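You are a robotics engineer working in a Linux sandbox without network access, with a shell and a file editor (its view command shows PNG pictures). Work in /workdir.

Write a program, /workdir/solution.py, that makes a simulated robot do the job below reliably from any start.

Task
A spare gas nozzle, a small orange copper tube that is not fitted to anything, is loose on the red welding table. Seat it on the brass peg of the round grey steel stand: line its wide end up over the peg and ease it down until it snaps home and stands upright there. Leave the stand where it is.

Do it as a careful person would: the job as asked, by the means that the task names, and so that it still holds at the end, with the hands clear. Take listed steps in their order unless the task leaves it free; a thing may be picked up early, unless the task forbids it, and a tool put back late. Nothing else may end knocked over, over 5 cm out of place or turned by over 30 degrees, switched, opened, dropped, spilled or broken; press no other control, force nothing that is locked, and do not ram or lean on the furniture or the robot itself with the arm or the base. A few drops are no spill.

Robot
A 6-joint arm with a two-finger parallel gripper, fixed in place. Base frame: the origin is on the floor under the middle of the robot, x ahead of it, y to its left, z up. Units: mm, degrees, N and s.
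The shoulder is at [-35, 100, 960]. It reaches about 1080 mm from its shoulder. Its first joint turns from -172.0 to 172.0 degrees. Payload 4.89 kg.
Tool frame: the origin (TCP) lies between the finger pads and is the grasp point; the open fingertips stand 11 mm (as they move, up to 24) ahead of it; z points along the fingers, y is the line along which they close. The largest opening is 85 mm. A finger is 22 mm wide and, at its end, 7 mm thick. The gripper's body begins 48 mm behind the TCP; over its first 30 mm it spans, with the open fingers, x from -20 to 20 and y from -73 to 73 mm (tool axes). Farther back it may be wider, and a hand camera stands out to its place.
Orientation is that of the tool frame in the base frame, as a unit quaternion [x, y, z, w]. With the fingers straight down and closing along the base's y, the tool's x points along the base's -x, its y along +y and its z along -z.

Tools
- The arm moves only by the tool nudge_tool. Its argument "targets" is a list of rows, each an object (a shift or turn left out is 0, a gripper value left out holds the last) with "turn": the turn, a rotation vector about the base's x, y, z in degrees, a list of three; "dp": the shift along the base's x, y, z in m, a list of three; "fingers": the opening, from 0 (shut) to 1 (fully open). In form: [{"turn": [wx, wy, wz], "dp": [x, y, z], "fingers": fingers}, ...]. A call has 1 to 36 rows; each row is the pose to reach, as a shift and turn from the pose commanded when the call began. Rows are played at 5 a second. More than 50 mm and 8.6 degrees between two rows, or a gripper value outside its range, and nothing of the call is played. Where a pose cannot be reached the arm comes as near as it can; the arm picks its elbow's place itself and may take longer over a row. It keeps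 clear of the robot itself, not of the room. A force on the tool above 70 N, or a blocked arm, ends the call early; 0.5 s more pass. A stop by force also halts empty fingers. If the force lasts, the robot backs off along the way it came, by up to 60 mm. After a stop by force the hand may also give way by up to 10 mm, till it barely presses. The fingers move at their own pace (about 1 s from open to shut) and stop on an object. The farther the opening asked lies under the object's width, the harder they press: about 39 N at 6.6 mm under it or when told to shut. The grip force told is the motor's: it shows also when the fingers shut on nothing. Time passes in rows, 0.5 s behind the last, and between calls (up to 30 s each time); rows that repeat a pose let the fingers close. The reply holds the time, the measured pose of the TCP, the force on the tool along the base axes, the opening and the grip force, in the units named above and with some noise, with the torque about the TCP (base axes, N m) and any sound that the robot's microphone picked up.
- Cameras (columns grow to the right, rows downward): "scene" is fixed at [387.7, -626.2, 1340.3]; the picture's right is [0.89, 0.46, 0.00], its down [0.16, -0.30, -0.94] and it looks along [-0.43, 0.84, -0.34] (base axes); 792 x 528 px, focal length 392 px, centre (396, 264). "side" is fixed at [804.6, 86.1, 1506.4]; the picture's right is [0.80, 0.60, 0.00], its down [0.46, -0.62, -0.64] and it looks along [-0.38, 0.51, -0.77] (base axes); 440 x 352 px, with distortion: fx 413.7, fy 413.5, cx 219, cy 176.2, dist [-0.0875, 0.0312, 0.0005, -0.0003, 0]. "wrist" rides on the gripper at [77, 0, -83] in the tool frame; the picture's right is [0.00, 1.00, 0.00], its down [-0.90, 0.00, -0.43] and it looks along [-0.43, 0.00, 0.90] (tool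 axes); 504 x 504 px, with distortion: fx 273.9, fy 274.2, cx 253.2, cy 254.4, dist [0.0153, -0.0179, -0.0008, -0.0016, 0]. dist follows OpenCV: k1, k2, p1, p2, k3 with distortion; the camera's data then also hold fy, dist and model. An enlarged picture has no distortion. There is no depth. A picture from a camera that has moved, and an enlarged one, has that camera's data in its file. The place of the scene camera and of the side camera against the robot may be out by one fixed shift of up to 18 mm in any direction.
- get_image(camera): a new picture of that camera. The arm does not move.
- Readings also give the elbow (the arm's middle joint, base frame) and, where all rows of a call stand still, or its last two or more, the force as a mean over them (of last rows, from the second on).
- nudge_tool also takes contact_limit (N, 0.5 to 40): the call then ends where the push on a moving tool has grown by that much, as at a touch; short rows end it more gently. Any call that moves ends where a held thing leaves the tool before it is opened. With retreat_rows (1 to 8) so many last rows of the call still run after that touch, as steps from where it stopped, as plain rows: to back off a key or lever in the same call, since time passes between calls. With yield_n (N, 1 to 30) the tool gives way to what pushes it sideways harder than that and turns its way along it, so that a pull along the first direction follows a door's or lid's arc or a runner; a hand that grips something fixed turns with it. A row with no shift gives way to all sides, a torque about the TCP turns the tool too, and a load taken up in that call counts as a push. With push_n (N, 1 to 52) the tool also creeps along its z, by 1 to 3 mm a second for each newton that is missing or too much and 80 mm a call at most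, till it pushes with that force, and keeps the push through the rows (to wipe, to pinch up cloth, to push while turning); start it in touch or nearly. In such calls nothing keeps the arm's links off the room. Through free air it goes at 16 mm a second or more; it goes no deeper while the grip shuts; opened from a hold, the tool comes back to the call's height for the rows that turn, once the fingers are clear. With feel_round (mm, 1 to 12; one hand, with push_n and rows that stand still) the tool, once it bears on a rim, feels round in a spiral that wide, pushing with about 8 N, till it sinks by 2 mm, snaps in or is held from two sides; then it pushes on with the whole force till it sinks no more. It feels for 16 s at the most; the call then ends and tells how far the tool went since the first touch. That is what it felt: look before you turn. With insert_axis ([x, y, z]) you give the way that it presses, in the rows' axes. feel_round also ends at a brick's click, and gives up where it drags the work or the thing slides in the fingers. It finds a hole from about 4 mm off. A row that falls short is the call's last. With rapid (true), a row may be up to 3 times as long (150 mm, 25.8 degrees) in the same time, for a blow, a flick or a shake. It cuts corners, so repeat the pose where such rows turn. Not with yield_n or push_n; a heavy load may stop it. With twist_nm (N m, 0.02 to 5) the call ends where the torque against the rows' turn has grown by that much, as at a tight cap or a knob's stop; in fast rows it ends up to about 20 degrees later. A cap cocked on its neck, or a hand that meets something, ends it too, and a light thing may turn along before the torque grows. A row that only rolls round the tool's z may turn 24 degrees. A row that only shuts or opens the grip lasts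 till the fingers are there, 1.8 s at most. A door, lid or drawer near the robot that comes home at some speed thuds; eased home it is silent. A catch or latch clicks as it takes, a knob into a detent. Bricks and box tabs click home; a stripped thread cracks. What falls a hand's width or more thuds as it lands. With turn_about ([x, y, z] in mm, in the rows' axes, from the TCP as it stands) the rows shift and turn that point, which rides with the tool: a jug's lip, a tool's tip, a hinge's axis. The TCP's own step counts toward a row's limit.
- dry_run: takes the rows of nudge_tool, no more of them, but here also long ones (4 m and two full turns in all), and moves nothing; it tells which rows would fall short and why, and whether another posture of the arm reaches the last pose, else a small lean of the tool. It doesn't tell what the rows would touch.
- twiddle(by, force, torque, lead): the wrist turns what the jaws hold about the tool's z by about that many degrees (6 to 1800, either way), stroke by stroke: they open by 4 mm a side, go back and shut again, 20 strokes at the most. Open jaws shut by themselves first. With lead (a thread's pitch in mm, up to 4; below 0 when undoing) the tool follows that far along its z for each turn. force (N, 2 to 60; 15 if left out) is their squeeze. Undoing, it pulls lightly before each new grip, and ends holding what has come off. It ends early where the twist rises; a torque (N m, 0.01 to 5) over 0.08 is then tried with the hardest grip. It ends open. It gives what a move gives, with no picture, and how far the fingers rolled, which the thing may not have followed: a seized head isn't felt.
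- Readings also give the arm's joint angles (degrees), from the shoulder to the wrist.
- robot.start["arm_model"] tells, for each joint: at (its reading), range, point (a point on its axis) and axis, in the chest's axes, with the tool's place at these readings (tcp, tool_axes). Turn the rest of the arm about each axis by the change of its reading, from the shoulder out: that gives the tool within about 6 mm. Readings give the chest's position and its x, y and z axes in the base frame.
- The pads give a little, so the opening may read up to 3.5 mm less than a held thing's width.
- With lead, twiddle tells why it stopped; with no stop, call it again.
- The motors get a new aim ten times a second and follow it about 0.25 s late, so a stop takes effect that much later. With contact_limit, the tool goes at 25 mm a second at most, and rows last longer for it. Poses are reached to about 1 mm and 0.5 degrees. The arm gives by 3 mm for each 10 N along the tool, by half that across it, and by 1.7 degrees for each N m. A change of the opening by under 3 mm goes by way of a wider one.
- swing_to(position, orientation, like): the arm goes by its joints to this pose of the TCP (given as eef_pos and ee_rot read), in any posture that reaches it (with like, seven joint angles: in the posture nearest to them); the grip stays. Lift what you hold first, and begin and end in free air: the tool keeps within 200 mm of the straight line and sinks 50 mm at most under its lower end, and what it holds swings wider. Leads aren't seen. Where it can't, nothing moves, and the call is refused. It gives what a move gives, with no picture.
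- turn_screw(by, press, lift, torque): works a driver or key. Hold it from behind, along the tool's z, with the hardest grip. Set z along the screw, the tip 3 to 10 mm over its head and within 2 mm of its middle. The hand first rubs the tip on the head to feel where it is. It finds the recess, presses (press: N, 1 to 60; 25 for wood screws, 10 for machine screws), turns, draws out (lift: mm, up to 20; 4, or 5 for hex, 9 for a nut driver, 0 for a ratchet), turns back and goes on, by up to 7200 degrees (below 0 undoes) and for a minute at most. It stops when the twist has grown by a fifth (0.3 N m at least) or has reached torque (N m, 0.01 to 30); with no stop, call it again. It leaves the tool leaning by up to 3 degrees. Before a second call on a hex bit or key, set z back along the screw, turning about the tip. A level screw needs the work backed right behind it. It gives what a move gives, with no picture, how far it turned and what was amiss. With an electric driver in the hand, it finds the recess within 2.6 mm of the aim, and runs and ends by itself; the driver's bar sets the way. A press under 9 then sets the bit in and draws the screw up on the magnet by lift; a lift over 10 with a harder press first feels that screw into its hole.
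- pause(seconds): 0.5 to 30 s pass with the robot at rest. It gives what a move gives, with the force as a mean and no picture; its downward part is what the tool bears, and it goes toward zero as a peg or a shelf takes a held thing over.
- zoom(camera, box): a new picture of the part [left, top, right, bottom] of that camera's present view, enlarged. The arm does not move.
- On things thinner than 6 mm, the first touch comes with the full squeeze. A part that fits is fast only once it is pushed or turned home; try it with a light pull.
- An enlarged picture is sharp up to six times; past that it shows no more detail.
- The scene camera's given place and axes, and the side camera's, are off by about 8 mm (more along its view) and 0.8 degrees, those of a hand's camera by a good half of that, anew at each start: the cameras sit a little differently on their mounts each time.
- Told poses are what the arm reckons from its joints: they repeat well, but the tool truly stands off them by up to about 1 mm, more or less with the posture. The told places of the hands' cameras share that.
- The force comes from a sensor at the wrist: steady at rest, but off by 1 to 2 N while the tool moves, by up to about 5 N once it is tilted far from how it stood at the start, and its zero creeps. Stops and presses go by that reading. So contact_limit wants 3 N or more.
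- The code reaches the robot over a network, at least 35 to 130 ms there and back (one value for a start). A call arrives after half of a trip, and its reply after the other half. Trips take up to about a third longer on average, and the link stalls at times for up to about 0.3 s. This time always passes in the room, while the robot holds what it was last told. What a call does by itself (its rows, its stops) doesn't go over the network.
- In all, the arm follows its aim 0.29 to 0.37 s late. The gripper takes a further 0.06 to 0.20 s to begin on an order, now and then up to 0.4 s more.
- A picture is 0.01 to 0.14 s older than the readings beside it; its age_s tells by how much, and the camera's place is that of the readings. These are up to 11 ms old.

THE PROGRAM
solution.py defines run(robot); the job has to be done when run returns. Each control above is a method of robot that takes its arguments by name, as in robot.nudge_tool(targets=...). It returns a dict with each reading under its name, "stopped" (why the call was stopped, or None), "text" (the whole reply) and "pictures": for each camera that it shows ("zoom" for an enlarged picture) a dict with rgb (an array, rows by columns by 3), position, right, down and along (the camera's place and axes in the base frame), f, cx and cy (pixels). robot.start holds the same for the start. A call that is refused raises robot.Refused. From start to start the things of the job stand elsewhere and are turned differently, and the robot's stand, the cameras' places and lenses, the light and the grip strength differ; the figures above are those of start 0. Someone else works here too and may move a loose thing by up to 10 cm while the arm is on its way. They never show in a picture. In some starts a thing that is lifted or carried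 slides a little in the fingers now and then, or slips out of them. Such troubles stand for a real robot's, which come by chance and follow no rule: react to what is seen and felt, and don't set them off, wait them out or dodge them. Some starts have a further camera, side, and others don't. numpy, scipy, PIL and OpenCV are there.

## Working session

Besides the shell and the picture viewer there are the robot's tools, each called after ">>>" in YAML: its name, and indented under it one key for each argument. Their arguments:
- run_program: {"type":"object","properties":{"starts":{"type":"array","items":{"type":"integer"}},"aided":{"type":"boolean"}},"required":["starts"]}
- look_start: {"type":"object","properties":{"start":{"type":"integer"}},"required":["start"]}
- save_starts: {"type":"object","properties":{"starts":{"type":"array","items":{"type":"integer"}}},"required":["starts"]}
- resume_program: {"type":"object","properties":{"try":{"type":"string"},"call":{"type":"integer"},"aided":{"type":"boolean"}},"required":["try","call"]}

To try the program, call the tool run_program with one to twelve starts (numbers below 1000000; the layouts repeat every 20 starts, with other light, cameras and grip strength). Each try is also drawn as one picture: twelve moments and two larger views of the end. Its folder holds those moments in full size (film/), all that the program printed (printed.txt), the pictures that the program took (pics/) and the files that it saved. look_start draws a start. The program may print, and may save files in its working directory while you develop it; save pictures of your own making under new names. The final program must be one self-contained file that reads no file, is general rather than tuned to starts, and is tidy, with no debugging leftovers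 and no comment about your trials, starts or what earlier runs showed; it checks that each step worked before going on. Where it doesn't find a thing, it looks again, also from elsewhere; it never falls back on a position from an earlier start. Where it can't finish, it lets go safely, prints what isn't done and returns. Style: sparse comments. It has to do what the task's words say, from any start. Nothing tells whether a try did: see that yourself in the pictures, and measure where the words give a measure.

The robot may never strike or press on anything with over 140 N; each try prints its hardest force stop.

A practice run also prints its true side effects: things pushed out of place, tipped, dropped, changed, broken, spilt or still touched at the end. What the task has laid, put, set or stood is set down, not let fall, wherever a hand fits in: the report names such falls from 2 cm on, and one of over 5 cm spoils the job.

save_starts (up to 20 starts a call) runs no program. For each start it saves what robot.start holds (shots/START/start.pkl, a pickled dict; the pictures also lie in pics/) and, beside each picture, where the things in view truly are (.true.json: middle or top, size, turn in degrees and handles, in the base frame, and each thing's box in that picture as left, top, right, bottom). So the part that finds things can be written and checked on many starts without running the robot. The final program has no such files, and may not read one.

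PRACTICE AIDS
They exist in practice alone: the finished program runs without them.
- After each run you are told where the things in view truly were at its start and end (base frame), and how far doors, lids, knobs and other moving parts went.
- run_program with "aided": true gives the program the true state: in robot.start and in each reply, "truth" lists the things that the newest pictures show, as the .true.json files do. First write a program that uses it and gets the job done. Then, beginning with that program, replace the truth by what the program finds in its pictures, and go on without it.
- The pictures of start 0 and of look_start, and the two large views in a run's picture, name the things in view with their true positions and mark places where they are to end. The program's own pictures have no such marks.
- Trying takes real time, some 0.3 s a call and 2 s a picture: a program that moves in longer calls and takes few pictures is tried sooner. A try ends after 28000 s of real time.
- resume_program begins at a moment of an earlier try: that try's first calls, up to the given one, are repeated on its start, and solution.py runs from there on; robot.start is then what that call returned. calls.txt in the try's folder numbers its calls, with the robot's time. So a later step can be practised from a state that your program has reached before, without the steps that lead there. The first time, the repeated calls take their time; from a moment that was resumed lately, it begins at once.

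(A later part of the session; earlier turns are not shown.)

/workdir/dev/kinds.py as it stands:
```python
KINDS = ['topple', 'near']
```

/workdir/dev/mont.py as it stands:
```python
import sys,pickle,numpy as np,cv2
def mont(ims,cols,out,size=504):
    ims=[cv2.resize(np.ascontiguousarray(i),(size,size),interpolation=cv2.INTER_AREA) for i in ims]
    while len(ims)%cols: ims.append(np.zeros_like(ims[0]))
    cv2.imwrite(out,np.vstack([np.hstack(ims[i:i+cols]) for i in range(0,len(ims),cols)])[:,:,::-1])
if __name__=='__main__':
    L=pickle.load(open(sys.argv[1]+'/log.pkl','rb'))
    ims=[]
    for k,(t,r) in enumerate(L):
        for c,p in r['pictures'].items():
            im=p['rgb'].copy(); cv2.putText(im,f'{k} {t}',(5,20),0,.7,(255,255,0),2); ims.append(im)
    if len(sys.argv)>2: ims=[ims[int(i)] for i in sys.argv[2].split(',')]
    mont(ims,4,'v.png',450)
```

```bash
cd /workdir && cat dev/x_stress.py dev/build.sh dev/sum.sh dev/tr.sh dev/trace.py dev/guard.py; ls runs 2>/dev/null | tail -5; ls
```

```text
def _note(*a):
    with open('trace.txt', 'a') as f: print('HOOK', *a, file=f)


def topple(job, rng, near_stand=False):
    arm = job.arm
    home = job.nozzle[1].copy()
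    arm.move(arm.pos + 85 * UP, step=12)
    p = home + rng.uniform(0, 0.8) * (job.stand - home)
    if near_stand:
        a = rng.uniform(-1.5, 1.5)
        p = job.stand + Rotation.from_rotvec(a * UP).apply(unit((home - job.stand) * [1, 1, 0])) * rng.uniform(55, 85)
    r, b, _ = arm.polar(p)
    arm.move(np.append(p[:2], arm.pos[2]), job.attitude(p))
    lean = 5 if r < 890 else 18
    yaw = rng.uniform(0, 330) if r < 860 else rng.uniform(10, 100)
    arm.move(arm.pos, facing(b + 14, lean))
    arm.move(arm.pos, facing(b + yaw, lean))
    arm.move(np.append(arm.pos[:2], job.table + (58 if near_stand else 42)), step=10, contact_limit=5)


def run(robot):
    rng = np.random.default_rng(int(np.asarray(robot.start['pictures']['wrist']['rgb'], int).sum()))
    kind = KINDS[rng.integers(len(KINDS))]
    thread, grasp = Job.thread, Job.grasp
    done = []
    def t(job):
        if done or kind == 'moved':
            return thread(job)
        done.append(1); arm = job.arm
        if kind in ('topple', 'near'):
            topple(job, rng, kind == 'near')
        elif kind == 'stand':
            job.stand = job.stand + np.append(compass(16)[rng.integers(16)], 0) * rng.uniform(8, 95)
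            return thread(job)
        elif kind == 'loose':
            thread(job)
        elif kind in ('over', 'disc', 'beside'):
            job.carry()
            d = dict(over=rng.uniform(2, 9), disc=rng.uniform(18, 30), beside=rng.uniform(52, 62))[kind]
            u = Rotation.from_rotvec(rng.uniform(-2, 2) * UP).apply(unit((job.nozzle[1] - job.stand) * [1, 1, 0]))
            job.bring(job.peg + 20 * UP + d * u, step=10)
            if kind != 'over':
                arm.lower(45 if kind == 'disc' else 70, 4)
        arm.fingers(job.opening)
        _note('let go', arm.pos)
        return False
    def g(job):
        if kind == 'moved' and not done:
            done.append(1)
            job.nozzle = job.nozzle + np.append(compass(16)[rng.integers(16)], 0) * rng.uniform(8, 60)
        return grasp(job)
    Job.thread, Job.grasp = t, g
    _note(kind); print(kind)
    _plain(robot)
cd /workdir; cat dev/src.py dev/trace.py "$@" dev/guard.py > solution.py; python3 -c "import solution"
# usage: sum.sh RUNPREFIX
cd /workdir
for d in runs/$1*; do echo "== $d: $(grep -c '^grasp->True' $d/trace.txt) grasps, left $(grep -c 'left the tool' $d/trace.txt), heldNone $(grep -c '^sight_held->None' $d/trace.txt), lying $(grep -c '^find_lying->\[' $d/trace.txt), graspFalse $(grep -c '^grasp->False' $d/trace.txt), enterFalse $(grep -c '^enter->False' $d/trace.txt), pegNone $(grep -c '^find_peg->None' $d/trace.txt), seatedFalse $(grep -c '^seated->False' $d/trace.txt), calFalse $(grep -c '^calibrate->False' $d/trace.txt), snap $(grep -c '^press.*snap' $d/trace.txt)"; done
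cd /workdir; r=$1; n=${2:-40}
grep -v "^sight_upright\|^thread\|^carry\|^line_up\|^sight_held->view\|^find_peg->\[\|^spot_\|^find_lying->None" runs/$r/trace.txt | sed 's/stopped in row/row/;s/; the commanded pose.*//;s/the held thing left the tool/LEFT/;s/\[\[\[/[/;s/\]\]\]/]/' | cut -c1-140 | head -$n


def _trace():
    import functools
    np.set_printoptions(precision=1, suppress=True, linewidth=200)
    G = globals()
    import builtins
    def print(*a):
        with open('trace.txt', 'a') as f: builtins.print(*a, file=f)
    def show(v):
        if isinstance(v, View): return 'view'
        if isinstance(v, (list, tuple)): return '[' + ' '.join(show(x) for x in v) + ']'
        if isinstance(v, Rotation): return 'R'
        return ' '.join(str(v).split())
    def wrap(owner, name, extra=None):
        f = G[name] if owner is None else getattr(owner, name)
        @functools.wraps(f)
        def g(*a, **k):
            r = f(*a, **k)
            print(f'{name}->{show(r)}', show(extra(*a, **k)) if extra else '')
            return r
        if owner is None: G[name] = g
        else: setattr(owner, name, g)
    for n in ('spot_stands', 'spot_nozzles', 'find_peg', 'find_lying'):
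        if n in G: wrap(None, n)
    X = dict(calibrate=lambda s: (s.stand, s.arm.mount_error, round(s.lean, 1)),
             sight_held=lambda s: (show(s.held), 'mouth', s.ends()[1], 'tilt', round(float(np.degrees(np.arccos(unit(s.ends()[0] - s.ends()[1])[2]))), 1)),
             grasp=lambda s: (s.arm.pos, s.arm.angles(s.arm.pos, s.arm.rot), s.opening, s.arm.state['gripper_width'], s.arm.state['grip_force'], show(getattr(s, 'held', None))),
             enter=lambda s: (round(s.sunk(), 1), s.arm.state['wrist_force']), press=lambda s: (round(s.sunk(), 1), s.arm.heard, s.arm.state['wrist_force']),
             seated=lambda s: (s.nozzle[1] - s.stand), put_down=lambda s: (show(s.ends()), s.arm.angles(s.arm.pos, s.arm.rot), s.arm.state['wrist_force'], s.arm.state['gripper_width']))
    for n in ('calibrate', 'sight_upright', 'grasp', 'sight_held', 'line_up', 'enter', 'press', 'seated', 'put_down', 'carry', 'thread'):
        if hasattr(Job, n): wrap(Job, n, X.get(n))
    play = Arm.play
    def p(self, rows, **k):
        r = play(self, rows, **k)
        odd = [l for l in self.state['text'].split('\n') if l.split(':')[0] not in ('clock', 'eef_pos', 'ee_rot', 'wrist_force', 'mean force', 'wrist_torque', 'gripper_width', 'grip_force', 'joint angles', 'elbow', 'chest position', 'chest axes', "joints allow a turn about the tool's z of")]
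        if odd or not r: print('  !', self.state['clock'], self.pos, self.state['gripper_width'], 'STOP' if not r else '', [o[:110] for o in odd if 'force on the tool changed' not in o])
        return r
    Arm.play = p
_trace()

_plain = run


_run = run
def run(robot):
    import traceback
    try:
        _run(robot)
    except Exception as e:
        with open('trace.txt', 'a') as f: traceback.print_exc(file=f)
        print('CRASH', repr(e)[:100])
016_start3
016_start4
016_start6
016_start7
016_start9
dev
m0.png
m1.png
m2.png
m3.png
m4.png
pics
runs
shots
solution.py
start0
v.png
v2.png
```

```bash
cd /workdir && sed -n 352,520p dev/src.py
```

```text
class Arm:
    def __init__(self, robot):
        self.robot = robot
        self.state = robot.start
        self.heard = ""
        self.shoulder = np.add(robot.start["chest position"], robot.start["arm_model"]["point"][0])
        self.hub = self.shoulder * [1, 1, 0]
        self.camera = robot.start["pictures"]["wrist"]
        view = View(self.camera)
        self.mount = self.rot.inv().apply(view.eye - self.pos)
        self.mount_axes = self.rot.inv().apply(view.axes)
        self.mount_error = np.zeros(3)

    @property
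    def pos(self):
        return np.array(self.state["eef_pos"], float)

    @property
    def rot(self):
        return Rotation.from_quat(self.state["ee_rot"])

    @property
    def holding(self):
        return self.state["grip_force"] > 5 and self.state["gripper_width"] > 12

    def polar(self, point):
        return np.array([apart(point, self.hub), heading_of(point - self.hub), point[2]])

    def place(self, radius, bearing, height):
        return self.hub + [radius * np.cos(np.radians(bearing)), radius * np.sin(np.radians(bearing)), height]

    def angles(self, pos, rot):
        """Skew, lean and roll, with the skew's seam between the last joint's stops."""
        heading, lean, roll = (rot * FINGERS_DOWN.inv()).as_euler("ZYX", degrees=True)
        seam = (sum(SKEWS) - 360) / 2
        return np.array([seam + (heading + 180 - self.polar(pos)[1] - seam) % 360, lean, roll])

    def attitude(self, point, skew, lean, roll=0.0):
        return facing(self.polar(point)[1] + skew, lean, roll)

    def slack(self, pos, rot):
        """How much farther the arm could stretch at this pose."""
        fingers = rot.apply(UP)
        wrist = pos - HAND_LENGTH * fingers - self.shoulder
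        side = np.arctan2(wrist[1], wrist[0]) + np.arccos(min(WRIST_OFFSET / norm(wrist[:2]), 1))
        normal = np.array([np.cos(side), np.sin(side), 0])
        return ARM_LENGTH - norm(wrist - WRIST_OFFSET * normal + WRIST_LINK * unit(np.cross(normal, fingers)))

    def can_reach(self, pos, rot, spare=0.0):
        """Whether a pose and the way down to it are in reach."""
        return (SKEWS[0] <= self.angles(pos, rot)[0] <= SKEWS[1]
                and min(self.slack(pos, rot), self.slack(pos + 130 * UP, rot)) > spare)

    def row(self, pos, rot):
        """The row for a pose, drawn in toward the robot if it is out of reach."""
        pos = self.place(*self.polar(pos) + [min(self.slack(pos, rot), 0), 0, 0])
        return {"dp": ((pos - self.pos) / 1000).tolist(), "turn": (rot * self.rot.inv()).as_rotvec(degrees=True).tolist()}

    def play(self, rows, **options):
        self.state = self.robot.nudge_tool(targets=rows, **options)
        self.heard += str(self.state.get("heard", ""))
        return not self.state["stopped"]

    def path(self, start, goal, step=35.0):
        """The poses from one pose to another, along an arc round the robot."""
        first, last = (np.append(self.polar(pos), self.angles(pos, rot)) for pos, rot in (start, goal))
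        change = last - first
        way = norm(np.array([change[0], np.radians(change[1]) * max(first[0], last[0]), change[2]]))
        count = int(max(way / step, norm(change[3:] + [change[1], 0, 0]) / 6.5)) + 1
        return [(self.place(r, b, z), facing(b + skew, lean, roll))
                for r, b, z, skew, lean, roll in np.linspace(first, last, count + 1)[1:]]

    def move(self, pos, rot=None, step=35.0, **options):
        """Go to a pose; False if the arm was stopped on the way."""
        poses = self.path((self.pos, self.rot), (pos, self.rot if rot is None else rot), step)
        poses.append(poses[-1])
        return all(self.play([self.row(*pose) for pose in poses[k:k + 36]], **options) for k in range(0, len(poses), 36))

    def reach(self, pos, rot=None, within=3.0, **options):
        """Move, and correct until the pose is reached."""
        rot = self.rot if rot is None else rot
        for _ in range(3):
            if not self.move(pos, rot, **options):
                return False
            if norm(self.pos - pos) < within:
                break
        return norm(self.pos - pos) < 3

    def rise(self, height):
        if self.pos[2] < height - 3:
            self.move(np.append(self.pos[:2], height), step=12)

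    def lower(self, distance, limit):
        """Go straight down, but stop at a push of `limit`."""
        depths = np.linspace(0, distance, int(np.clip(distance / 2, 1, 35)) + 1)[1:]
        return self.play([{"dp": [0, 0, -depth / 1000]} for depth in depths], contact_limit=limit)

    def fingers(self, opening):
        self.play([{"fingers": opening / FULL_OPENING}] * 3)

    def look(self):
        picture = self.robot.get_image(camera="wrist")["pictures"]["wrist"]
        return View(picture, self.rot.apply(self.mount_error))

    def zoom(self, point, radius):
        """An enlarged wrist picture of the surroundings of a point."""
        right, down, along = self.rot.apply(self.mount_axes)
        eye = self.pos + self.rot.apply(self.mount + self.mount_error)
        whole = View(dict(self.camera, position=eye, right=right, down=down, along=along))
        half = int(np.clip(1.25 * radius / whole.pixel(point), 42, whole.size.min() // 2))
        u, v = (int(c) for c in np.clip(whole.project(point), half, whole.size - half))
        reply = self.robot.zoom(camera="wrist", box=[u - half, v - half, u + half, v + half])
        return View(reply["pictures"]["zoom"], self.rot.apply(self.mount_error))


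# The job

class Job:
    """`stand` is the middle of the disc's top. `nozzle` holds the tip (the narrow end) and the
    mouth as last known, and `held` the same two points in the tool's frame."""

    def __init__(self, robot):
        self.robot = robot
        self.arm = Arm(robot)
        self.table = TABLE_HEIGHT
        self.lean = 43.0
        self.opening = FULL_OPENING
        self.stand = self.nozzle = self.held = None
        self.blocked = []
        self.ground = lattice(self.arm.hub + self.table * UP, across(UP), int(REACH / CELL), CELL)
        self.bare = np.zeros(self.ground.shape[:2], bool)
        self.stand_shape = np.vstack([rings(np.linspace(10, DISC_RADIUS, 7), (0, -11)),
                                      rings([PEG_RADIUS], np.linspace(8, PEG_HEIGHT, 4))])

    @property
    def peg(self):
        return self.stand + PEG_HEIGHT * UP

    def attitude(self, point):
        return self.arm.attitude(point, SKEW, self.lean)

    def hover(self, point, height=HOVER_HEIGHT, rot=None):
        self.arm.rise(self.table + min(height, HOVER_HEIGHT))
        return self.arm.reach(np.append(point[:2], self.table + height), self.attitude(point) if rot is None else rot)

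    # Finding things

    def table_bearings(self):
        """Bearings that cover the red table's reachable part, as the fixed cameras show it."""
        bearings = np.arange(-150, 151, 5)
        ground = np.array([[self.arm.place(r, b, self.table) for r in range(450, int(REACH), 20)] for b in bearings])
        red = np.zeros(ground.shape[:2], bool)
        for picture in self.robot.start["pictures"].values():
            rgb, seen = View(picture).sample(ground)
            red |= is_red(rgb) & seen
        area = red.sum(1)
        if area.max() < 5:
            return self.arm.polar(self.arm.pos)[1] + np.array([0, -35, 35])
        low, high = bearings[area >= 0.25 * area.max()][[0, -1]]
        cover = np.linspace(low, high, 2 * int(np.ceil((high - low + 1) / 35)) + 1)[1::2]
        return sorted(cover, key=lambda b: abs(b - self.arm.polar(self.arm.pos)[1]))

    def viewpoints(self, near):
        """Radius, bearing and height over the table of the places to look from."""
        if near is not None:
            radius, bearing, _ = self.arm.polar(near)
            yield max(radius - 170, 480), bearing, HOVER_HEIGHT
            yield max(radius - 250, 480), bearing + 6, 250
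        for radius, height, offset in ((550, 250, 0), (700, 250, 15), (480, 320, -15)):
```

```bash
cd /workdir && echo "KINDS = ['topple','near']" > dev/kinds.py && sh dev/build.sh dev/kinds.py dev/x_stress.py && echo ok
```

```text
ok
```

>>> run_program:
  starts: [2,13,5,8,10,11,12,14,15,16,17,18]

```text
start 2: the program ran to its end; ended at 182 s after 101 calls; force stops 0; side effects: none; picture: runs/017_start2/film.png
truly, at the start (base frame, mm): nozzle stand middle [634.0, 499.0, 777.0], turned -179.0 degrees
truly, at the end (base frame, mm): nozzle stand middle [634.0, 499.0, 777.0], turned -179.0 degrees; new gas nozzle middle [634.0, 499.0, 808.0], turned 116.0 degrees
near
The nozzle is seated on the peg.

start 13: the program ran to its end; ended at 184 s after 106 calls; force stops 0; side effects: none; picture: runs/017_start13/film.png
truly, at the start (base frame, mm): nozzle stand middle [845.0, 640.0, 777.0], turned 142.0 degrees; new gas nozzle middle [813.0, 530.0, 785.0], turned -45.0 degrees
truly, at the end (base frame, mm): nozzle stand middle [845.0, 640.0, 777.0], turned 142.0 degrees; new gas nozzle middle [845.0, 640.0, 808.0], turned 56.0 degrees
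near
The nozzle is seated on the peg.

start 5: the program ran to its end; ended at 109 s after 69 calls; force stops 0; side effects: none; picture: runs/017_start5/film.png
truly, at the start (base frame, mm): nozzle stand middle [595.0, 672.0, 777.0], turned 5.0 degrees
truly, at the end (base frame, mm): nozzle stand middle [595.0, 672.0, 777.0], turned 5.0 degrees; new gas nozzle middle [596.0, 672.0, 808.0], turned -42.0 degrees; thick test plate middle [531.0, 1022.0, 762.0], turned -42.0 degrees; thin test plate middle [530.0, 1028.0, 769.0], turned -50.0 degrees; welded test plate middle [547.0, 1035.0, 774.0], turned -7.0 degrees
near
The nozzle is seated on the peg.

start 8: the program ran to its end; ended at 996 s after 601 calls; force stops 0; side effects: none; picture: runs/017_start8/film.png
truly, at the start (base frame, mm): nozzle stand middle [697.0, 474.0, 777.0], turned -122.0 degrees
truly, at the end (base frame, mm): nozzle stand middle [692.0, 466.0, 777.0], turned -121.0 degrees; new gas nozzle middle [692.0, 466.0, 808.0], turned -145.0 degrees
topple
The nozzle is seated on the peg.

start 10: the program ran to its end; ended at 146 s after 83 calls; force stops 0; side effects: none; picture: runs/017_start10/film.png
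truly, at the start (base frame, mm): nozzle stand middle [793.0, 433.0, 777.0], turned -10.0 degrees; new gas nozzle middle [742.0, 177.0, 785.0], turned -45.0 degrees
truly, at the end (base frame, mm): nozzle stand middle [793.0, 433.0, 777.0], turned -10.0 degrees; new gas nozzle middle [793.0, 433.0, 808.0], turned -151.0 degrees; welded test plate middle [546.0, 681.0, 774.0], turned -7.0 degrees; thick test plate middle [531.0, 668.0, 762.0], turned -42.0 degrees; thin test plate middle [530.0, 675.0, 769.0], turned -50.0 degrees
topple
The nozzle is seated on the peg.

start 11: the program ran to its end; ended at 1807 s after 741 calls; force stops 0; side effects: nozzle stand/cap tipped; picture: runs/017_start11/film.png
truly, at the start (base frame, mm): nozzle stand middle [641.0, 584.0, 777.0], turned -144.0 degrees
truly, at the end (base frame, mm): nozzle stand middle [641.0, 584.0, 777.0], turned -144.0 degrees; new gas nozzle middle [741.0, 521.0, 760.0], turned 51.0 degrees
topple
Not done, the nozzle is not seated: it did not go home in any attempt

start 12: the program ran to its end; ended at 1798 s after 745 calls; force stops 0; side effects: nozzle stand/cap tipped; picture: runs/017_start12/film.png
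truly, at the start (base frame, mm): nozzle stand middle [610.0, 691.0, 777.0], turned 146.0 degrees
truly, at the end (base frame, mm): nozzle stand middle [610.0, 691.0, 777.0], turned 146.0 degrees; new gas nozzle middle [700.0, 621.0, 760.0], turned -122.0 degrees
topple
Not done, the nozzle is not seated: it did not go home in any attempt

start 14: the program ran to its end; ended at 202 s after 105 calls; force stops 0; side effects: none; picture: runs/017_start14/film.png
truly, at the start (base frame, mm): nozzle stand middle [633.0, 504.0, 777.0], turned 10.0 degrees
truly, at the end (base frame, mm): nozzle stand middle [633.0, 504.0, 777.0], turned 10.0 degrees; new gas nozzle middle [633.0, 505.0, 808.0], turned 25.0 degrees
topple
The nozzle is seated on the peg.

start 15: the program ran to its end; ended at 150 s after 88 calls; force stops 0; side effects: none; picture: runs/017_start15/film.png
truly, at the start (base frame, mm): nozzle stand middle [581.0, 542.0, 777.0], turned 156.0 degrees
truly, at the end (base frame, mm): nozzle stand middle [581.0, 543.0, 777.0], turned 155.0 degrees; new gas nozzle middle [581.0, 543.0, 808.0], turned -100.0 degrees
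topple
The nozzle is seated on the peg.

start 16: the program ran to its end; ended at 146 s after 82 calls; force stops 0; side effects: none; picture: runs/017_start16/film.png
truly, at the start (base frame, mm): nozzle stand middle [645.0, 641.0, 777.0], turned 52.0 degrees
truly, at the end (base frame, mm): nozzle stand middle [645.0, 641.0, 777.0], turned 52.0 degrees; new gas nozzle middle [645.0, 641.0, 808.0], turned -133.0 degrees
near
The nozzle is seated on the peg.

start 17: the program ran to its end; ended at 197 s after 115 calls; force stops 0; side effects: none; picture: runs/017_start17/film.png
truly, at the start (base frame, mm): nozzle stand middle [723.0, 624.0, 777.0], turned 127.0 degrees; new gas nozzle middle [672.0, 530.0, 785.0], turned -45.0 degrees
truly, at the end (base frame, mm): nozzle stand middle [723.0, 624.0, 777.0], turned 127.0 degrees; new gas nozzle middle [723.0, 624.0, 808.0], turned -122.0 degrees
near
The nozzle is seated on the peg.

start 18: the program ran to its end; ended at 255 s after 119 calls; force stops 0; side effects: none; picture: runs/017_start18/film.png
truly, at the start (base frame, mm): nozzle stand middle [538.0, 548.0, 777.0], turned -111.0 degrees
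truly, at the end (base frame, mm): nozzle stand middle [538.0, 548.0, 777.0], turned -111.0 degrees; new gas nozzle middle [538.0, 548.0, 808.0], turned 62.0 degrees
topple
The nozzle is seated on the peg.
```

```bash
cd /workdir && sh dev/sum.sh 017; sh dev/tr.sh 017_start11 60; echo; sh dev/tr.sh 017_start12 50
```

```text
== runs/017_start10: 3 grasps, left 0, heldNone 0, lying 1, graspFalse 0, enterFalse 0, pegNone 0, seatedFalse 0, calFalse 0, snap 1
== runs/017_start11: 39 grasps, left 0, heldNone 0, lying 39, graspFalse 1, enterFalse 0, pegNone 0, seatedFalse 0, calFalse 0, snap 0
== runs/017_start12: 39 grasps, left 0, heldNone 0, lying 39, graspFalse 1, enterFalse 0, pegNone 0, seatedFalse 0, calFalse 0, snap 0
== runs/017_start13: 4 grasps, left 1, heldNone 0, lying 2, graspFalse 0, enterFalse 0, pegNone 0, seatedFalse 0, calFalse 0, snap 1
== runs/017_start14: 4 grasps, left 0, heldNone 0, lying 2, graspFalse 0, enterFalse 0, pegNone 0, seatedFalse 0, calFalse 0, snap 1
== runs/017_start15: 3 grasps, left 0, heldNone 0, lying 1, graspFalse 0, enterFalse 0, pegNone 0, seatedFalse 0, calFalse 0, snap 1
== runs/017_start16: 3 grasps, left 0, heldNone 0, lying 1, graspFalse 0, enterFalse 0, pegNone 0, seatedFalse 0, calFalse 0, snap 1
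== runs/017_start17: 5 grasps, left 1, heldNone 0, lying 3, graspFalse 0, enterFalse 0, pegNone 0, seatedFalse 0, calFalse 0, snap 1
== runs/017_start18: 5 grasps, left 0, heldNone 0, lying 3, graspFalse 0, enterFalse 0, pegNone 0, seatedFalse 0, calFalse 0, snap 1
== runs/017_start2: 4 grasps, left 1, heldNone 0, lying 2, graspFalse 0, enterFalse 0, pegNone 0, seatedFalse 0, calFalse 0, snap 1
== runs/017_start5: 2 grasps, left 1, heldNone 0, lying 0, graspFalse 0, enterFalse 0, pegNone 0, seatedFalse 0, calFalse 0, snap 1
== runs/017_start8: 25 grasps, left 1, heldNone 0, lying 3, graspFalse 0, enterFalse 3, pegNone 1, seatedFalse 18, calFalse 0, snap 1
HOOK topple
calibrate->True [[639.8 582.3 772.7] [-5.1 1.1 -5.8] 39.8]
grasp->True [[776.9 493.7 782.3] [14. 39.7 -0.1] 55 20.9 34.0 [[ 23.6 -0.1 -28.9] [-21.1 -0. 25. ]
HOOK let go [737.6 518.7 791.9]
put_down->None [722.1 532.7 822.8] [751.4 506.1 765.1]] [100. 5.2 0.2] [-0.4 0.3 0.6] 55.6]
find_lying->[[696. 560.2 760.1] [745.3 510.5 760.1]] 
grasp->True [[722.2 533.7 778.8] [276.1 20.3 0.3] 40 20.9 33.8 [[-41.4 -0.3 4.6] [ 24.2 -0. 28.9]
  ! 87.9 [741.7 518.6 778.8] 20.9 STOP []
put_down->None [712.8 542.1 760.1] [767.5 498.3 760.2]] [284.1 20.4 -0.4] [-0.2 -1.2 0.9] 20.9]
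find_lying->[[712.3 541.1 760.1] [767. 497.4 760.1]] 
  ! 121.8 [732.4 525.3 782.1] 45.2 STOP []
grasp->False [[732.4 525.3 782.1] [283.1 46.7 -0.5] 45 45.2 0.1 None]
find_lying->[[712.2 540.8 760.1] [767. 497.2 760.1]] 
grasp->True [[741.5 517.8 779. ] [284.6 19.8 0.6] 40 20.9 33.9 [[-41.4 -0.1 5.1] [ 24.4 0.2 28.9]
  ! 166.0 [741.5 518.2 779.3] 20.9 STOP []
put_down->None [712.4 541.4 760.4] [767.1 497.7 760.5]] [284.3 19.9 -0.1] [0.2 -1.0 0.3] 20.9]
find_lying->[[712.1 540.9 760.1] [766.9 497.3 760.1]] 
grasp->True [[741.3 518.2 778.7] [283.7 20.1 -0.3] 40 20.9 34.1 [[-41.1 0.8 4.8] [ 24.7 0.3 28.8]
  ! 210.9 [741.5 518.8 778.7] 20.9 STOP []
put_down->None [712.1 541.2 760.2] [767.2 498.1 760.1]] [284.2 20. -0.3] [0.0 -1.1 0.1] 20.9]
find_lying->[[711.9 541.1 760.1] [766.7 497.5 760.1]] 
grasp->True [[741.3 517.9 779. ] [284.1 20. 0.1] 40 20.9 33.3 [[-41.7 0.3 4.9] [ 24.1 0. 28.9]
  ! 257.9 [742.3 518.8 778.9] 20.9 STOP []
put_down->None [712.9 541.9 760. ] [767.8 498.5 760.1]] [284.2 20.2 0. ] [-0.1 -1.3 -0.1] 20.9]
find_lying->[[712.3 541.4 760.1] [766.7 497.4 760.1]] 
grasp->True [[741.8 518.8 779.5] [284.2 19.9 0. ] 40 20.9 33.9 [[-41.6 0.7 5.6] [ 24.3 1.2 29.4]
  ! 303.1 [742.3 519.2 779.5] 20.9 STOP []
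put_down->None [712.8 541.8 760.1] [767.2 497.8 760.1]] [284.2 19.9 0. ] [-0.2 -0.9 0.0] 20.9]
find_lying->[[712.5 541.3 760.1] [767.4 497.8 760.1]] 
grasp->True [[741.7 518.2 779.6] [284.3 20. 0.2] 40 20.9 33.8 [[-41.6 0.1 5.6] [ 24.2 -0.2 29.5]
  ! 347.4 [741.4 518.8 779.5] 20.9 STOP []
put_down->None [712.2 541.9 760. ] [767.1 498.4 760.1]] [284.2 20.1 0.2] [-0.4 -0.7 0.1] 20.9]
find_lying->[[711.7 541.4 760.1] [766.3 497.6 760.1]] 
grasp->True [[740.5 518.6 779.3] [283.7 20.2 -0.2] 40 20.9 33.8 [[-41.1 0.5 5.3] [ 24.6 0.1 29.5]
  ! 392.4 [741.2 519.2 779.2] 20.9 STOP []
put_down->None [712.4 542. 760. ] [767. 498.2 760. ]] [283.7 20.2 -0.2] [-0.3 -1.2 -0.3] 20.9]
find_lying->[[711.8 541.9 760.1] [766.1 497.7 760.1]] 
grasp->True [[740.5 518.4 779. ] [283.7 20. 0.1] 40 20.9 33.8 [[-41.3 -0.2 5.1] [ 24.5 -0.2 29. ]
  ! 437.0 [741.2 519.  778.9] 20.9 STOP []
put_down->None [712.5 542.5 760. ] [766.8 498.3 760. ]] [283.7 20. 0.1] [-0.6 -0.7 0.2] 20.9]
find_lying->[[711.7 541.9 760.1] [766.1 497.8 760.1]] 
grasp->True [[740.2 518.6 779. ] [283.8 20.1 -0.1] 40 20.9 33.7 [[-41. -0.2 5.1] [ 24.7 0. 29.1]
  ! 482.7 [741.6 519.  778.9] 20.9 STOP []
put_down->None [713.1 542.1 759.9] [767.4 498.1 760.1]] [284. 20.3 0.3] [0.0 -1.2 -0.2] 20.9]
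find_lying->[[712.4 541.3 760.1] [766.7 497.2 760.1]] 
grasp->True [[740.9 518.1 778.5] [283.6 20.2 0.2] 40 20.9 34.1 [[-40.9 -0. 4.5] [ 24.8 -0.2 28.7]
  ! 531.4 [741.2 518.8 778.6] 20.9 STOP []
put_down->None [712.5 541.8 760.2] [767.2 498.1 760.2]] [284.1 20.2 0.2] [-0.2 -1.0 -0.1] 20.9]
find_lying->[[711.7 541.2 760.1] [766.3 497.4 760.1]] 
grasp->True [[740.8 517.7 779.3] [284. 19.8 0.1] 40 20.9 34.1 [[-41.7 -0.1 5.3] [ 24.2 -0.1 29.1]
  ! 576.9 [742.  518.5 779.4] 20.9 STOP []
put_down->None [712.9 542. 760.2] [767.5 498.2 760.2]] [284. 19.8 0.1] [0.1 -0.8 0.0] 20.9]
find_lying->[[712.3 541.1 760.1] [766.7 497.1 760.1]] 
grasp->True [[741.8 517.7 779.1] [283.6 19.9 -0.2] 40 20.9 34.5 [[-41.9 0.6 5. ] [ 24. 0.4 28.8]
  ! 621.5 [742.4 518.5 779.2] 20.9 STOP []
put_down->None [712.7 541.5 760. ] [767.5 497.9 760.4]] [284.2 20.2 0.1] [-0.5 -0.9 0.1] 20.9]
find_lying->[[712.3 541.2 760.1] [766.9 497.3 760.1]] 
grasp->True [[742.3 517.9 779.4] [284.4 19.7 -0. ] 40 20.9 34.1 [[-42.2 0.4 5.3] [ 23.7 0.8 29. ]
put_down->None [712.9 541.9 759.9] [767.5 498.1 760. ]] [284.4 19.9 -0.1] [-1.2 -1.5 2.9] 20.9]
find_lying->[[712.3 541.5 760.1] [767.2 498. 760.1]] 

HOOK topple
calibrate->True [[610.2 691. 773.4] [-6.5 -4.4 -1.2] 40.4]
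grasp->True [[741.8 528.7 782.5] [13.8 40.3 0.3] 55 20.7 29.0 [[ 24.3 -0.2 -28.1] [-21. -0.5 25.3]
HOOK let go [681.8 602.5 792.2]
put_down->None [669.5 620.5 822.2] [691.8 586.6 765.2]] [79.6 4.8 0. ] [-0.1 0.4 0.3] 55.5]
find_lying->[[674.5 665.4 760.8] [706.3 603.1 760.8]] 
grasp->True [[691. 633.9 777.2] [251.9 0.2 -0.1] 40 20.7 28.7 [[-35.6 0.4 16.3] [ 34.4 0.4 16.5]
  ! 85.7 [700.4 619.7 777.3] 20.7 STOP []
put_down->None [670. 638.2 761. ] [729.3 601.1 760.8]] [284. 0.1 0.2] [0.2 0.3 0.7] 20.7]
find_lying->[[671. 638.2 760.8] [730.2 600.8 760.8]] 
  ! 119.3 [692.2 624.8 784.5] 45.1 STOP []
grasp->False [[692.2 624.8 784.5] [283. 47. -0.1] 45 45.1 0.0 None]
find_lying->[[671. 637.9 760.8] [730.3 600.7 760.8]] 
grasp->True [[702.2 618.6 779.4] [283.6 20.2 -0.1] 40 20.7 29.0 [[-40.9 0.4 4.7] [ 24.8 0.1 29. ]
  ! 163.4 [701.7 618.6 779.5] 20.7 STOP []
put_down->None [670.3 637.6 760.9] [730. 601. 760.9]] [284.2 20.2 -0.1] [1.0 -0.4 0.5] 20.7]
find_lying->[[670.7 638.4 760.8] [730.2 601.4 760.8]] 
grasp->True [[702.7 619.6 779.5] [284.1 20.1 -0. ] 40 20.7 29.2 [[-41.2 1. 4.8] [ 24.5 0.9 28.9]
  ! 208.8 [702.7 619.4 779.7] 20.7 STOP []
put_down->None [670.7 638.2 761. ] [730.2 601.2 761. ]] [284.1 20.1 -0. ] [0.9 -0.1 0.5] 20.7]
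find_lying->[[671.6 639.1 760.8] [730.8 601.9 760.8]] 
grasp->True [[703.3 619. 779.8] [283.8 19.8 0. ] 40 20.7 29.2 [[-41.8 -0. 5.1] [ 24.1 -0.2 28.9]
  ! 253.7 [701.7 618.8 779.8] 20.7 STOP []
put_down->None [669.8 638.6 760.8] [729.4 601.9 760.8]] [284.2 19.8 -0. ] [0.9 0.4 0.8] 20.7]
find_lying->[[669.9 638.5 760.8] [729.5 601.7 760.8]] 
grasp->True [[701.5 619.1 779. ] [283.9 19.8 -0.2] 40 20.7 28.5 [[-41. 0.4 4.5] [ 24.8 -0. 28.3]
  ! 298.3 [701.4 618.8 779. ] 20.7 STOP []
put_down->None [669.8 638.2 760.8] [729.4 601.4 760.8]] [283.9 19.8 -0.2] [1.2 0.3 0.7] 20.7]
find_lying->[[670.4 638.8 760.8] [729.6 601.4 760.8]] 
grasp->True [[702. 619.1 779.6] [284.1 19.6 0.2] 40 20.7 29.0 [[-41.4 -0.1 5.2] [ 24.6 0.3 28.7]
  ! 342.8 [702.3 619.1 779.6] 20.7 STOP []
put_down->None [670.7 638.8 760.8] [729.9 601.4 760.8]] [284.1 19.6 0.2] [1.0 -0.2 1.0] 20.7]
find_lying->[[670.8 638.8 760.8] [730.2 601.8 760.8]] 
grasp->True [[702.4 619.6 779.5] [284.1 19.9 -0.1] 40 20.7 28.7 [[-41.1 0.4 5. ] [ 24.7 0.4 28.8]
  ! 387.4 [702.2 619.  779.3] 20.7 STOP []
put_down->None [670.6 638.2 760.6] [730. 601.2 760.6]] [284.1 19.9 -0.1] [0.9 0.1 1.2] 20.7]
find_lying->[[670.6 638.9 760.8] [729.9 601.8 760.8]] 
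grasp->True [[701.9 619.4 779.7] [284.4 20.5 -0.2] 40 20.7 28.4 [[-41.2 -0.2 4.7] [ 24.4 0.4 29.3]
  ! 432.2 [701.5 618.4 779.8] 20.7 STOP []
put_down->None [670.4 638.2 761. ] [729.3 600.5 760.9]] [283.8 20.5 -0.2] [1.0 -0.1 0.9] 20.7]
find_lying->[[670.4 638.5 760.8] [729.7 601.3 760.8]] 
grasp->True [[701.6 618.7 779.9] [284.1 19.9 0.4] 40 20.7 28.6 [[-41.2 -0.3 5.4] [ 24.6 -0.3 29.2]
  ! 476.7 [701.6 618.4 780. ] 20.7 STOP []
put_down->None [670.5 638.3 760.8] [729.8 601.1 761. ]] [284. 20. -0.1] [1.2 0.2 1.4] 20.7]
find_lying->[[670.7 638.4 760.8] [730. 601.2 760.8]] 
grasp->True [[701.6 618.5 779.6] [283.5 19.6 -0.1] 40 20.7 29.0 [[-40.9 -0.1 5.3] [ 25. -0.6 28.9]
  ! 522.7 [701.9 618.6 779.6] 20.7 STOP []
put_down->None [670.7 638. 760.8] [730.6 601.7 760.9]] [284.4 19.7 -0.1] [1.3 0.2 1.5] 20.7]
find_lying->[[671. 637.7 760.8] [730.7 601. 760.8]] 
grasp->True [[702.3 617.7 779.8] [284.3 19.9 0.1] 40 20.7 28.7 [[-41.4 -0.5 5.2] [ 24.5 -0.8 29.1]
```

```bash
cd /workdir && sh dev/tr.sh 017_start8 120
```

```text
HOOK topple
calibrate->True [[698.7 473.6 773.1] [-0.6 -0.5 -4.7] 40.7]
grasp->True [[743.8 528.9 782.5] [13.8 40.8 0.2] 55 20.3 28.1 [[ 24.7 0.2 -28. ] [-21.1 -0.1 25. ]
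  ! 46.6 [717.8 496.9 805.7] 20.3 STOP []
HOOK let go [717.8 496.9 805.7]
put_down->None [715.7 518.9 835.7] [719.6 478.1 779. ]] [58.4 5. 0.2] [0.0 -0.3 -0.2] 55.3]
find_lying->[[784.6 500.9 760.5] [763.5 567.6 760.5]] 
grasp->True [[776.9 524.6 777. ] [71.8 47.2 0.3] 45 20.7 27.7 [[-29. 0. -7.1] [ 18.5 0.4 44.3]
put_down->None [780.2 579.1 817.9] [780.6 579.3 747.9]] [102.9 -42.9 0.1] [-2.5 0.9 -0.6] 20.7]
grasp->True [[782.5 578.1 813.7] [14.1 40.5 -0. ] 55 19.6 28.1 [[ 23.7 0.3 -28.1] [-21.8 0.3 25.1]
  ! 127.7 [695.2 485.8 837.3] 19.6 STOP []
enter->False [3.6 [-2.6 1.2 -1.5]]
  ! 149.2 [695.4 499.5 837.4] 19.6 STOP []
enter->False [3.9 [-2.2 1.7 -1.4]]
  ! 168.5 [693.7 509.1 837.2] 19.6 STOP []
enter->False [4.2 [-2.3 1.1 -0.8]]
  ! 180.1 [696.7 622.9 814. ] 19.6 STOP []
put_down->None [697.5 621.4 846.8] [699.6 620.3 776.9]] [13.4 41.6 -0.2] [-2.3 1.1 -1.2] 19.6]
grasp->True [[698.5 622.9 813.4] [13.7 40.7 0. ] 55 19.6 27.8 [[ 24.1 0.2 -27.9] [-21.5 0.1 25.2]
enter->True [10.2 [-2.0 1.4 -2.1]]
  ! 229.5 [699.1 525.2 813.8] 19.6 STOP []
  ! 231.6 [699.4 525.5 812.1] 19.6 STOP []
press->None [46.4  [-5.0 1.1 22.2]]
seated->False [ 1.8 2.6 26.1]
grasp->True [[698.5 523.1 832.6] [13.9 40.5 0.1] 55 19.9 27.8 [[ 26.2 0.2 -25.8] [-19.2 0. 27.5]
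  ! 261.7 [698.3 523.6 832.6] 19.9 STOP []
  ! 264.1 [698.8 523.4 827.7] 19.9 STOP []
  ! 270.0 [699.2 523.6 794.2] 19.6 STOP []
press->None [43.3  [-2.6 1.4 -1.6]]
seated->False [ 2.3 3. 25.8]
grasp->True [[698.7 523.2 832.4] [14.1 40.7 -0.1] 55 19.9 27.2 [[ 26.6 0.2 -25.3] [-19. 0.2 27.8]
  ! 293.4 [698.6 523.2 832.3] 19.9 STOP []
  ! 296.3 [699.  523.7 823.8] 19.9 STOP []
  ! 301.8 [698.5 523.7 794.1] 19.6 STOP []
press->None [43.5  [-3.1 1.1 -2.3]]
seated->False [ 2.3 1.8 25.8]
grasp->True [[699. 522.9 832.5] [14.1 40.8 -0.1] 55 19.9 28.0 [[ 25.9 0.4 -25.8] [-19.8 0.5 27.2]
  ! 325.2 [699.  523.  832.4] 19.9 STOP []
  ! 327.6 [699.5 523.2 827.8] 19.9 STOP []
  ! 333.6 [699.5 523.  794.1] 19.6 STOP []
press->None [43.6  [-3.1 0.7 -2.2]]
seated->False [ 2.8 1.5 25.9]
grasp->True [[698.3 523.1 831.7] [13.9 40.6 0.2] 55 19.9 28.0 [[ 26.6 1.9 -26.4] [-18.9 1.7 26.8]
  ! 359.6 [698.7 522.9 831.5] 19.9 STOP []
  ! 361.9 [698.9 523.  828.5] 19.9 STOP []
press->None [48.1  [-3.1 1.0 20.2]]
seated->False [ 3. 1. 26.2]
grasp->True [[698.6 523.1 832.9] [14.3 40.9 0.5] 55 19.9 28.3 [[ 25.8 2.2 -25.8] [-20.1 1.8 27. ]
  ! 395.2 [698.9 522.9 832.4] 19.9 STOP []
  ! 397.7 [699.  522.8 827. ] 19.9 STOP []
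press->None [43.6  [-3.8 4.2 27.0]]
seated->False [ 3.6 0.8 25.9]
grasp->True [[698.7 523.2 831.6] [14. 41. 0.] 55 19.9 28.1 [[ 26.6 2.6 -26.6] [-19.3 2.5 26.3]
  ! 431.1 [699.6 522.9 831.1] 19.9 STOP []
  ! 433.4 [699.1 523.1 827.4] 19.9 STOP []
press->None [52.1  [-1.5 0.7 10.9]]
seated->False [ 2.9 0.9 25.8]
grasp->True [[698.7 522.7 832.5] [14.1 40.3 0.1] 55 19.9 28.1 [[ 25.6 1.6 -26. ] [-19.6 1.5 27.4]
  ! 465.6 [699.  522.7 832.3] 19.9 STOP []
  ! 468.0 [699.1 522.8 827.1] 19.9 STOP []
press->None [43.5  [-4.2 1.5 26.9]]
seated->False [ 3.2 0.7 26. ]
grasp->True [[698.5 523.1 832.4] [13.9 40.6 -0.6] 55 19.9 28.3 [[ 25.8 2. -26.3] [-19.7 2.6 26.9]
  ! 499.9 [699.  522.6 832.1] 19.9 STOP []
  ! 502.4 [699.  522.8 827.1] 19.9 STOP []
  ! 508.3 [699.3 522.9 793.1] 19.6 STOP []
press->None [44.3  [-2.8 0.5 -1.6]]
seated->False [ 2. 0.3 26.2]
grasp->True [[698.9 522.9 832.3] [14. 40.8 -0.1] 55 19.6 27.9 [[ 25.3 1.2 -27.1] [-20.4 1.2 25.9]
  ! 532.5 [698.7 523.  832.2] 19.6 STOP []
  ! 535.2 [698.5 522.7 825.2] 19.6 STOP []
press->None [44.4  [-4.0 4.8 26.8]]
seated->False [ 1.8 -0.3 26.1]
grasp->True [[699.1 522.8 832.2] [14. 40.1 0.1] 55 19.6 28.0 [[ 24.5 1.2 -27.8] [-20.6 1.1 25.7]
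  ! 566.8 [699.2 522.5 832.1] 19.6 STOP []
  ! 569.4 [699.1 522.8 825.8] 19.6 STOP []
press->None [44.8  [-3.8 1.3 25.9]]
seated->False [ 2.1 -0.9 26. ]
grasp->True [[698.5 523.4 832.4] [14. 40.8 -0.1] 55 19.9 27.9 [[ 24.2 2.5 -27.6] [-21.5 2.6 25.4]
  ! 601.4 [699.3 523.1 830.8] 19.6 STOP []
  ! 604.2 [698.7 523.6 824.1] 19.6 STOP []
press->None [46.2  [-6.2 1.3 25.0]]
seated->False [ 0.8 -0.7 25.8]
grasp->True [[698.7 523.1 831.8] [13.9 40.6 -0.1] 55 19.6 27.6 [[ 24.1 1.1 -28.3] [-21.5 1.2 24.8]
  ! 635.7 [698.8 523.3 831.2] 19.6 STOP []
  ! 638.5 [698.7 523.4 823.4] 19.6 STOP []
press->None [45.8  [-4.8 4.7 23.5]]
seated->False [ 0.1 -1.1 25.9]
grasp->True [[698.8 522.8 832.2] [13.5 40.8 -0.4] 55 19.6 27.2 [[ 23.6 0.3 -28.4] [-22.2 0.7 24.6]
  ! 670.7 [699.  523.4 831.5] 19.6 STOP []
  ! 673.6 [700.  523.6 822.4] 19.6 STOP []
press->None [46.6  [-4.0 2.1 23.8]]
seated->False [ 0.8 -1.8 25.8]
grasp->True [[698.9 523.5 831.9] [14.2 41. 0.2] 55 19.6 28.2 [[ 23.2 2. -28.9] [-22.7 1.7 23.9]
  ! 704.7 [699.3 523.3 831.1] 19.6 STOP []
  ! 707.7 [699.1 523.2 822.1] 19.6 STOP []
press->None [46.9  [-3.2 1.9 21.4]]
seated->False [ 0.2 -2.3 26. ]
grasp->True [[698.4 523.7 832.2] [14. 41. 0.1] 55 19.6 28.2 [[ 22.6 2.3 -29.3] [-23.3 2.2 23.6]
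  ! 738.9 [699.3 522.8 831.1] 19.6 STOP []
  ! 742.0 [699.  523.1 820.9] 19.6 STOP []
press->None [47.7  [-5.4 1.1 20.2]]
seated->False [-0.4 -2.6 26.1]
grasp->True [[698.9 522.7 831.6] [13.7 40.6 -0.4] 55 19.6 28.0 [[ 22.8 0.7 -30.1] [-22.8 1. 23.1]
  ! 773.3 [698.9 523.1 830.9] 19.6 STOP []
  ! 776.3 [699.5 523.3 821.7] 19.6 STOP []
press->None [47.8  [-4.1 4.1 21.4]]
seated->False [-1. -3. 26.2]
grasp->True [[698.5 523.1 832.4] [14.3 40.9 0.5] 55 19.6 27.6 [[ 22. 1.4 -29.8] [-23.9 1. 23.1]
  ! 807.6 [698.6 523.1 831.4] 19.6 STOP []
  ! 810.8 [698.9 523.3 820.9] 19.6 STOP []
press->None [48.5  [-5.1 1.0 20.4]]
seated->False [-1.1 -3.6 25.8]
grasp->True [[698.6 523.5 832.7] [14.2 40.8 -0. ] 55 19.6 27.7 [[ 20.7 1.6 -30. ] [-25. 1.7 23. ]
  ! 842.0 [698.9 523.4 832.7] 19.6 STOP []
  ! 844.1 [699.3 523.5 832. ] 19.6 STOP []
  ! 847.1 [698.4 523.6 807.9] 0.0 STOP ['row 13: LEFT
press->None [30.0  [-2.7 0.8 -1.4]]
find_lying->[[690.9 583.5 760.5] [629.8 549.4 760.5]] 
grasp->True [[662.6 562.4 771.4] [255.8 19.8 -0. ] 85.0 69.9 27.0 [[ -8.2 -35. 8.6] [ -7.9 35. 8.7]
```

```bash
cd /workdir && cat dev/pics.py; ls runs/017_start8/pics | head -40; head -45 runs/017_start8/trace.txt | cut -c1-200; head -60 runs/017_start8/calls.txt | cut -c1-120
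```

```text
import sys,glob,json,cv2,numpy as np,os
sys.path.insert(0,'/workdir/dev')
from mont import mont
def load(f):
    d=json.load(open(f[:-4]+'.json')); d['rgb']=cv2.imread(f)[:,:,::-1].copy(); return d
def files(run,kind='zoom'): return sorted(glob.glob(f'/workdir/runs/{run}/pics/*_{kind}.png'))
if __name__=='__main__':
    ims=[]
    for a in sys.argv[3:]:
        run,kind,idx=a.split(':'); F=files(run,kind)
        for i in (range(len(F)) if idx=='all' else map(int,idx.split(','))):
            im=load(F[i])['rgb']; cv2.putText(im,f'{run[-4:]} {i}',(5,30),0,1,(255,255,0),2); ims.append(im)
    mont(ims,int(sys.argv[1]),'/workdir/v.png',int(sys.argv[2]))
000_scene.json
000_scene.png
000_side.json
000_side.png
000_wrist.json
000_wrist.png
002_wrist.json
002_wrist.png
005_wrist.json
005_wrist.png
006_zoom.json
006_zoom.png
008_zoom.json
008_zoom.png
011_zoom.json
011_zoom.png
013_zoom.json
013_zoom.png
017_wrist.json
017_wrist.png
019_zoom.json
019_zoom.png
024_zoom.json
024_zoom.png
027_zoom.json
027_zoom.png
045_zoom.json
045_zoom.png
046_zoom.json
046_zoom.png
066_zoom.json
066_zoom.png
071_zoom.json
071_zoom.png
074_zoom.json
074_zoom.png
080_zoom.json
080_zoom.png
082_zoom.json
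082_zoom.png
HOOK topple
spot_stands->[] 
spot_stands->[[697.8 479.4 773. ]] 
calibrate->True [[698.7 473.6 773.1] [-0.6 -0.5 -4.7] 40.7]
spot_nozzles->[[746.1 536.1 785.1]] 
sight_upright->[[743.9 530. 819.2] [743.9 530. 749.2]] 
sight_upright->[[744. 529.4 819.3] [744. 529.4 749.3]] 
sight_upright->[[744.1 529.2 819.8] [744.1 529.2 749.8]] 
grasp->True [[743.8 528.9 782.5] [13.8 40.8 0.2] 55 20.3 28.1 [[ 24.7 0.2 -28. ] [-21.1 -0.1 25. ]]]
  ! 46.6 [717.8 496.9 805.7] 20.3 STOP []
HOOK let go [717.8 496.9 805.7]
put_down->None [[[715.7 518.9 835.7] [719.6 478.1 779. ]] [58.4 5. 0.2] [0.0 -0.3 -0.2] 55.3]
sight_upright->None 
find_lying->[[784.6 500.9 760.5] [763.5 567.6 760.5]] 
grasp->True [[776.9 524.6 777. ] [71.8 47.2 0.3] 45 20.7 27.7 [[-29. 0. -7.1] [ 18.5 0.4 44.3]]]
put_down->None [[[780.2 579.1 817.9] [780.6 579.3 747.9]] [102.9 -42.9 0.1] [-2.5 0.9 -0.6] 20.7]
sight_upright->[[782.4 578.7 869. ] [782.4 578.7 799. ]] 
sight_upright->[[782.7 578.5 868.8] [782.7 578.5 798.8]] 
sight_upright->[[782.6 577.7 850.5] [782.6 577.7 780.5]] 
grasp->True [[782.5 578.1 813.7] [14.1 40.5 -0. ] 55 19.6 28.1 [[ 23.7 0.3 -28.1] [-21.8 0.3 25.1]]]
sight_held->view [[[ 21.6 1.4 -25.1] [-26.3 -0.2 25.9]] mouth [780.7 575.8 820.4] tilt 2.9]
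sight_held->view [[[ 21.5 1.6 -25.2] [-26.5 2. 25.7]] mouth [741. 522.8 824.4] tilt 1.3]
sight_held->view [[[ 21.6 1.2 -25.3] [-23.9 0.2 27.8]] mouth [699.4 477.5 823.6] tilt 2.8]
carry->True 
sight_held->view [[[ 21.4 1.2 -25.2] [-23.9 1.3 28.2]] mouth [700.5 477. 823.3] tilt 2.9]
find_peg->[701. 478.8 804.1] 
sight_held->view [[[ 21.7 1.6 -25.2] [-23.9 4.6 27.8]] mouth [703.2 475.9 808.8] tilt 2.3]
find_peg->[701. 478.6 804.1] 
sight_held->view [[[ 21.3 1.2 -25.5] [-23.8 4.1 28. ]] mouth [701.2 478.8 809.3] tilt 0.8]
find_peg->[698.6 481.1 804.1] 
sight_held->view [[[ 21.3 1.3 -25.2] [-25.8 2.6 26.5]] mouth [695.9 480.3 809.2] tilt 1.8]
find_peg->[696.2 483.6 804.1] 
sight_held->view [[[ 21.8 1.4 -25.1] [-23.1 1.4 28.6]] mouth [697.8 487. 809.7] tilt 2.8]
find_peg->[697.2 487.3 804.1] 
line_up->True 
  ! 127.7 [695.2 485.8 837.3] 19.6 STOP []
enter->False [3.6 [-2.6 1.2 -1.5]]
sight_held->view [[[ 21.4 1.5 -25.3] [-23.9 1.8 28.1]] mouth [697.1 485.6 824.3] tilt 0.6]
sight_held->view [[[ 21.3 1.2 -25.2] [-24.1 1.5 28.1]] mouth [696.9 487.2 823.8] tilt 0.5]
sight_held->view [[[ 21.4 1.2 -25.3] [-23.9 1.7 28. ]] mouth [697.9 487.6 823.7] tilt 0.6]
carry->True 
sight_held->view [[[ 21.5 1.2 -25.4] [-23.9 1.2 27.9]] mouth [697.5 487.8 823.7] tilt 0.5]
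find_peg->[697.6 488.8 804.1] 
sight_held->view [[[ 21.2 1.4 -25.1] [-23.9 4.5 28.3]] mouth [700.8 487.4 808.3] tilt 2.5]
find_peg->[698.3 489.6 804.1] 
1 4.5 s nudge_tool
2 4.6 s get_image
3 7.1 s nudge_tool
4 7.1 s get_image
5 7.4 s zoom
6 10.2 s nudge_tool
7 10.2 s zoom
8 12.2 s nudge_tool
9 12.3 s zoom
10 14.2 s nudge_tool
11 14.3 s zoom
12 16.3 s nudge_tool
13 18.2 s nudge_tool
14 18.3 s get_image
15 20.8 s nudge_tool
16 20.9 s zoom
17 22.3 s nudge_tool
18 24.0 s nudge_tool
19 25.8 s nudge_tool
20 25.8 s zoom
21 29.9 s nudge_tool
22 30.0 s zoom
23 31.4 s nudge_tool
24 33.1 s nudge_tool
25 35.0 s nudge_tool
26 37.5 s nudge_tool
27 38.8 s nudge_tool
28 40.9 s nudge_tool
29 43.2 s nudge_tool
30 46.6 s nudge_tool
31 48.5 s nudge_tool
32 49.9 s nudge_tool
33 52.5 s nudge_tool
34 54.5 s nudge_tool
35 57.1 s nudge_tool
36 57.2 s zoom
37 57.5 s zoom
38 60.2 s nudge_tool
39 62.3 s nudge_tool
40 64.8 s nudge_tool
41 66.7 s nudge_tool
42 67.8 s nudge_tool
43 69.5 s nudge_tool
44 71.2 s nudge_tool
45 72.9 s nudge_tool
46 76.8 s nudge_tool
47 80.1 s nudge_tool
48 81.8 s nudge_tool
49 84.7 s nudge_tool
50 86.6 s nudge_tool
51 91.3 s nudge_tool
52 91.4 s zoom
53 92.8 s nudge_tool
54 94.7 s nudge_tool
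55 95.8 s nudge_tool
56 95.8 s zoom
57 99.9 s nudge_tool
58 100.0 s zoom
59 102.5 s nudge_tool
60 104.2 s nudge_tool
```

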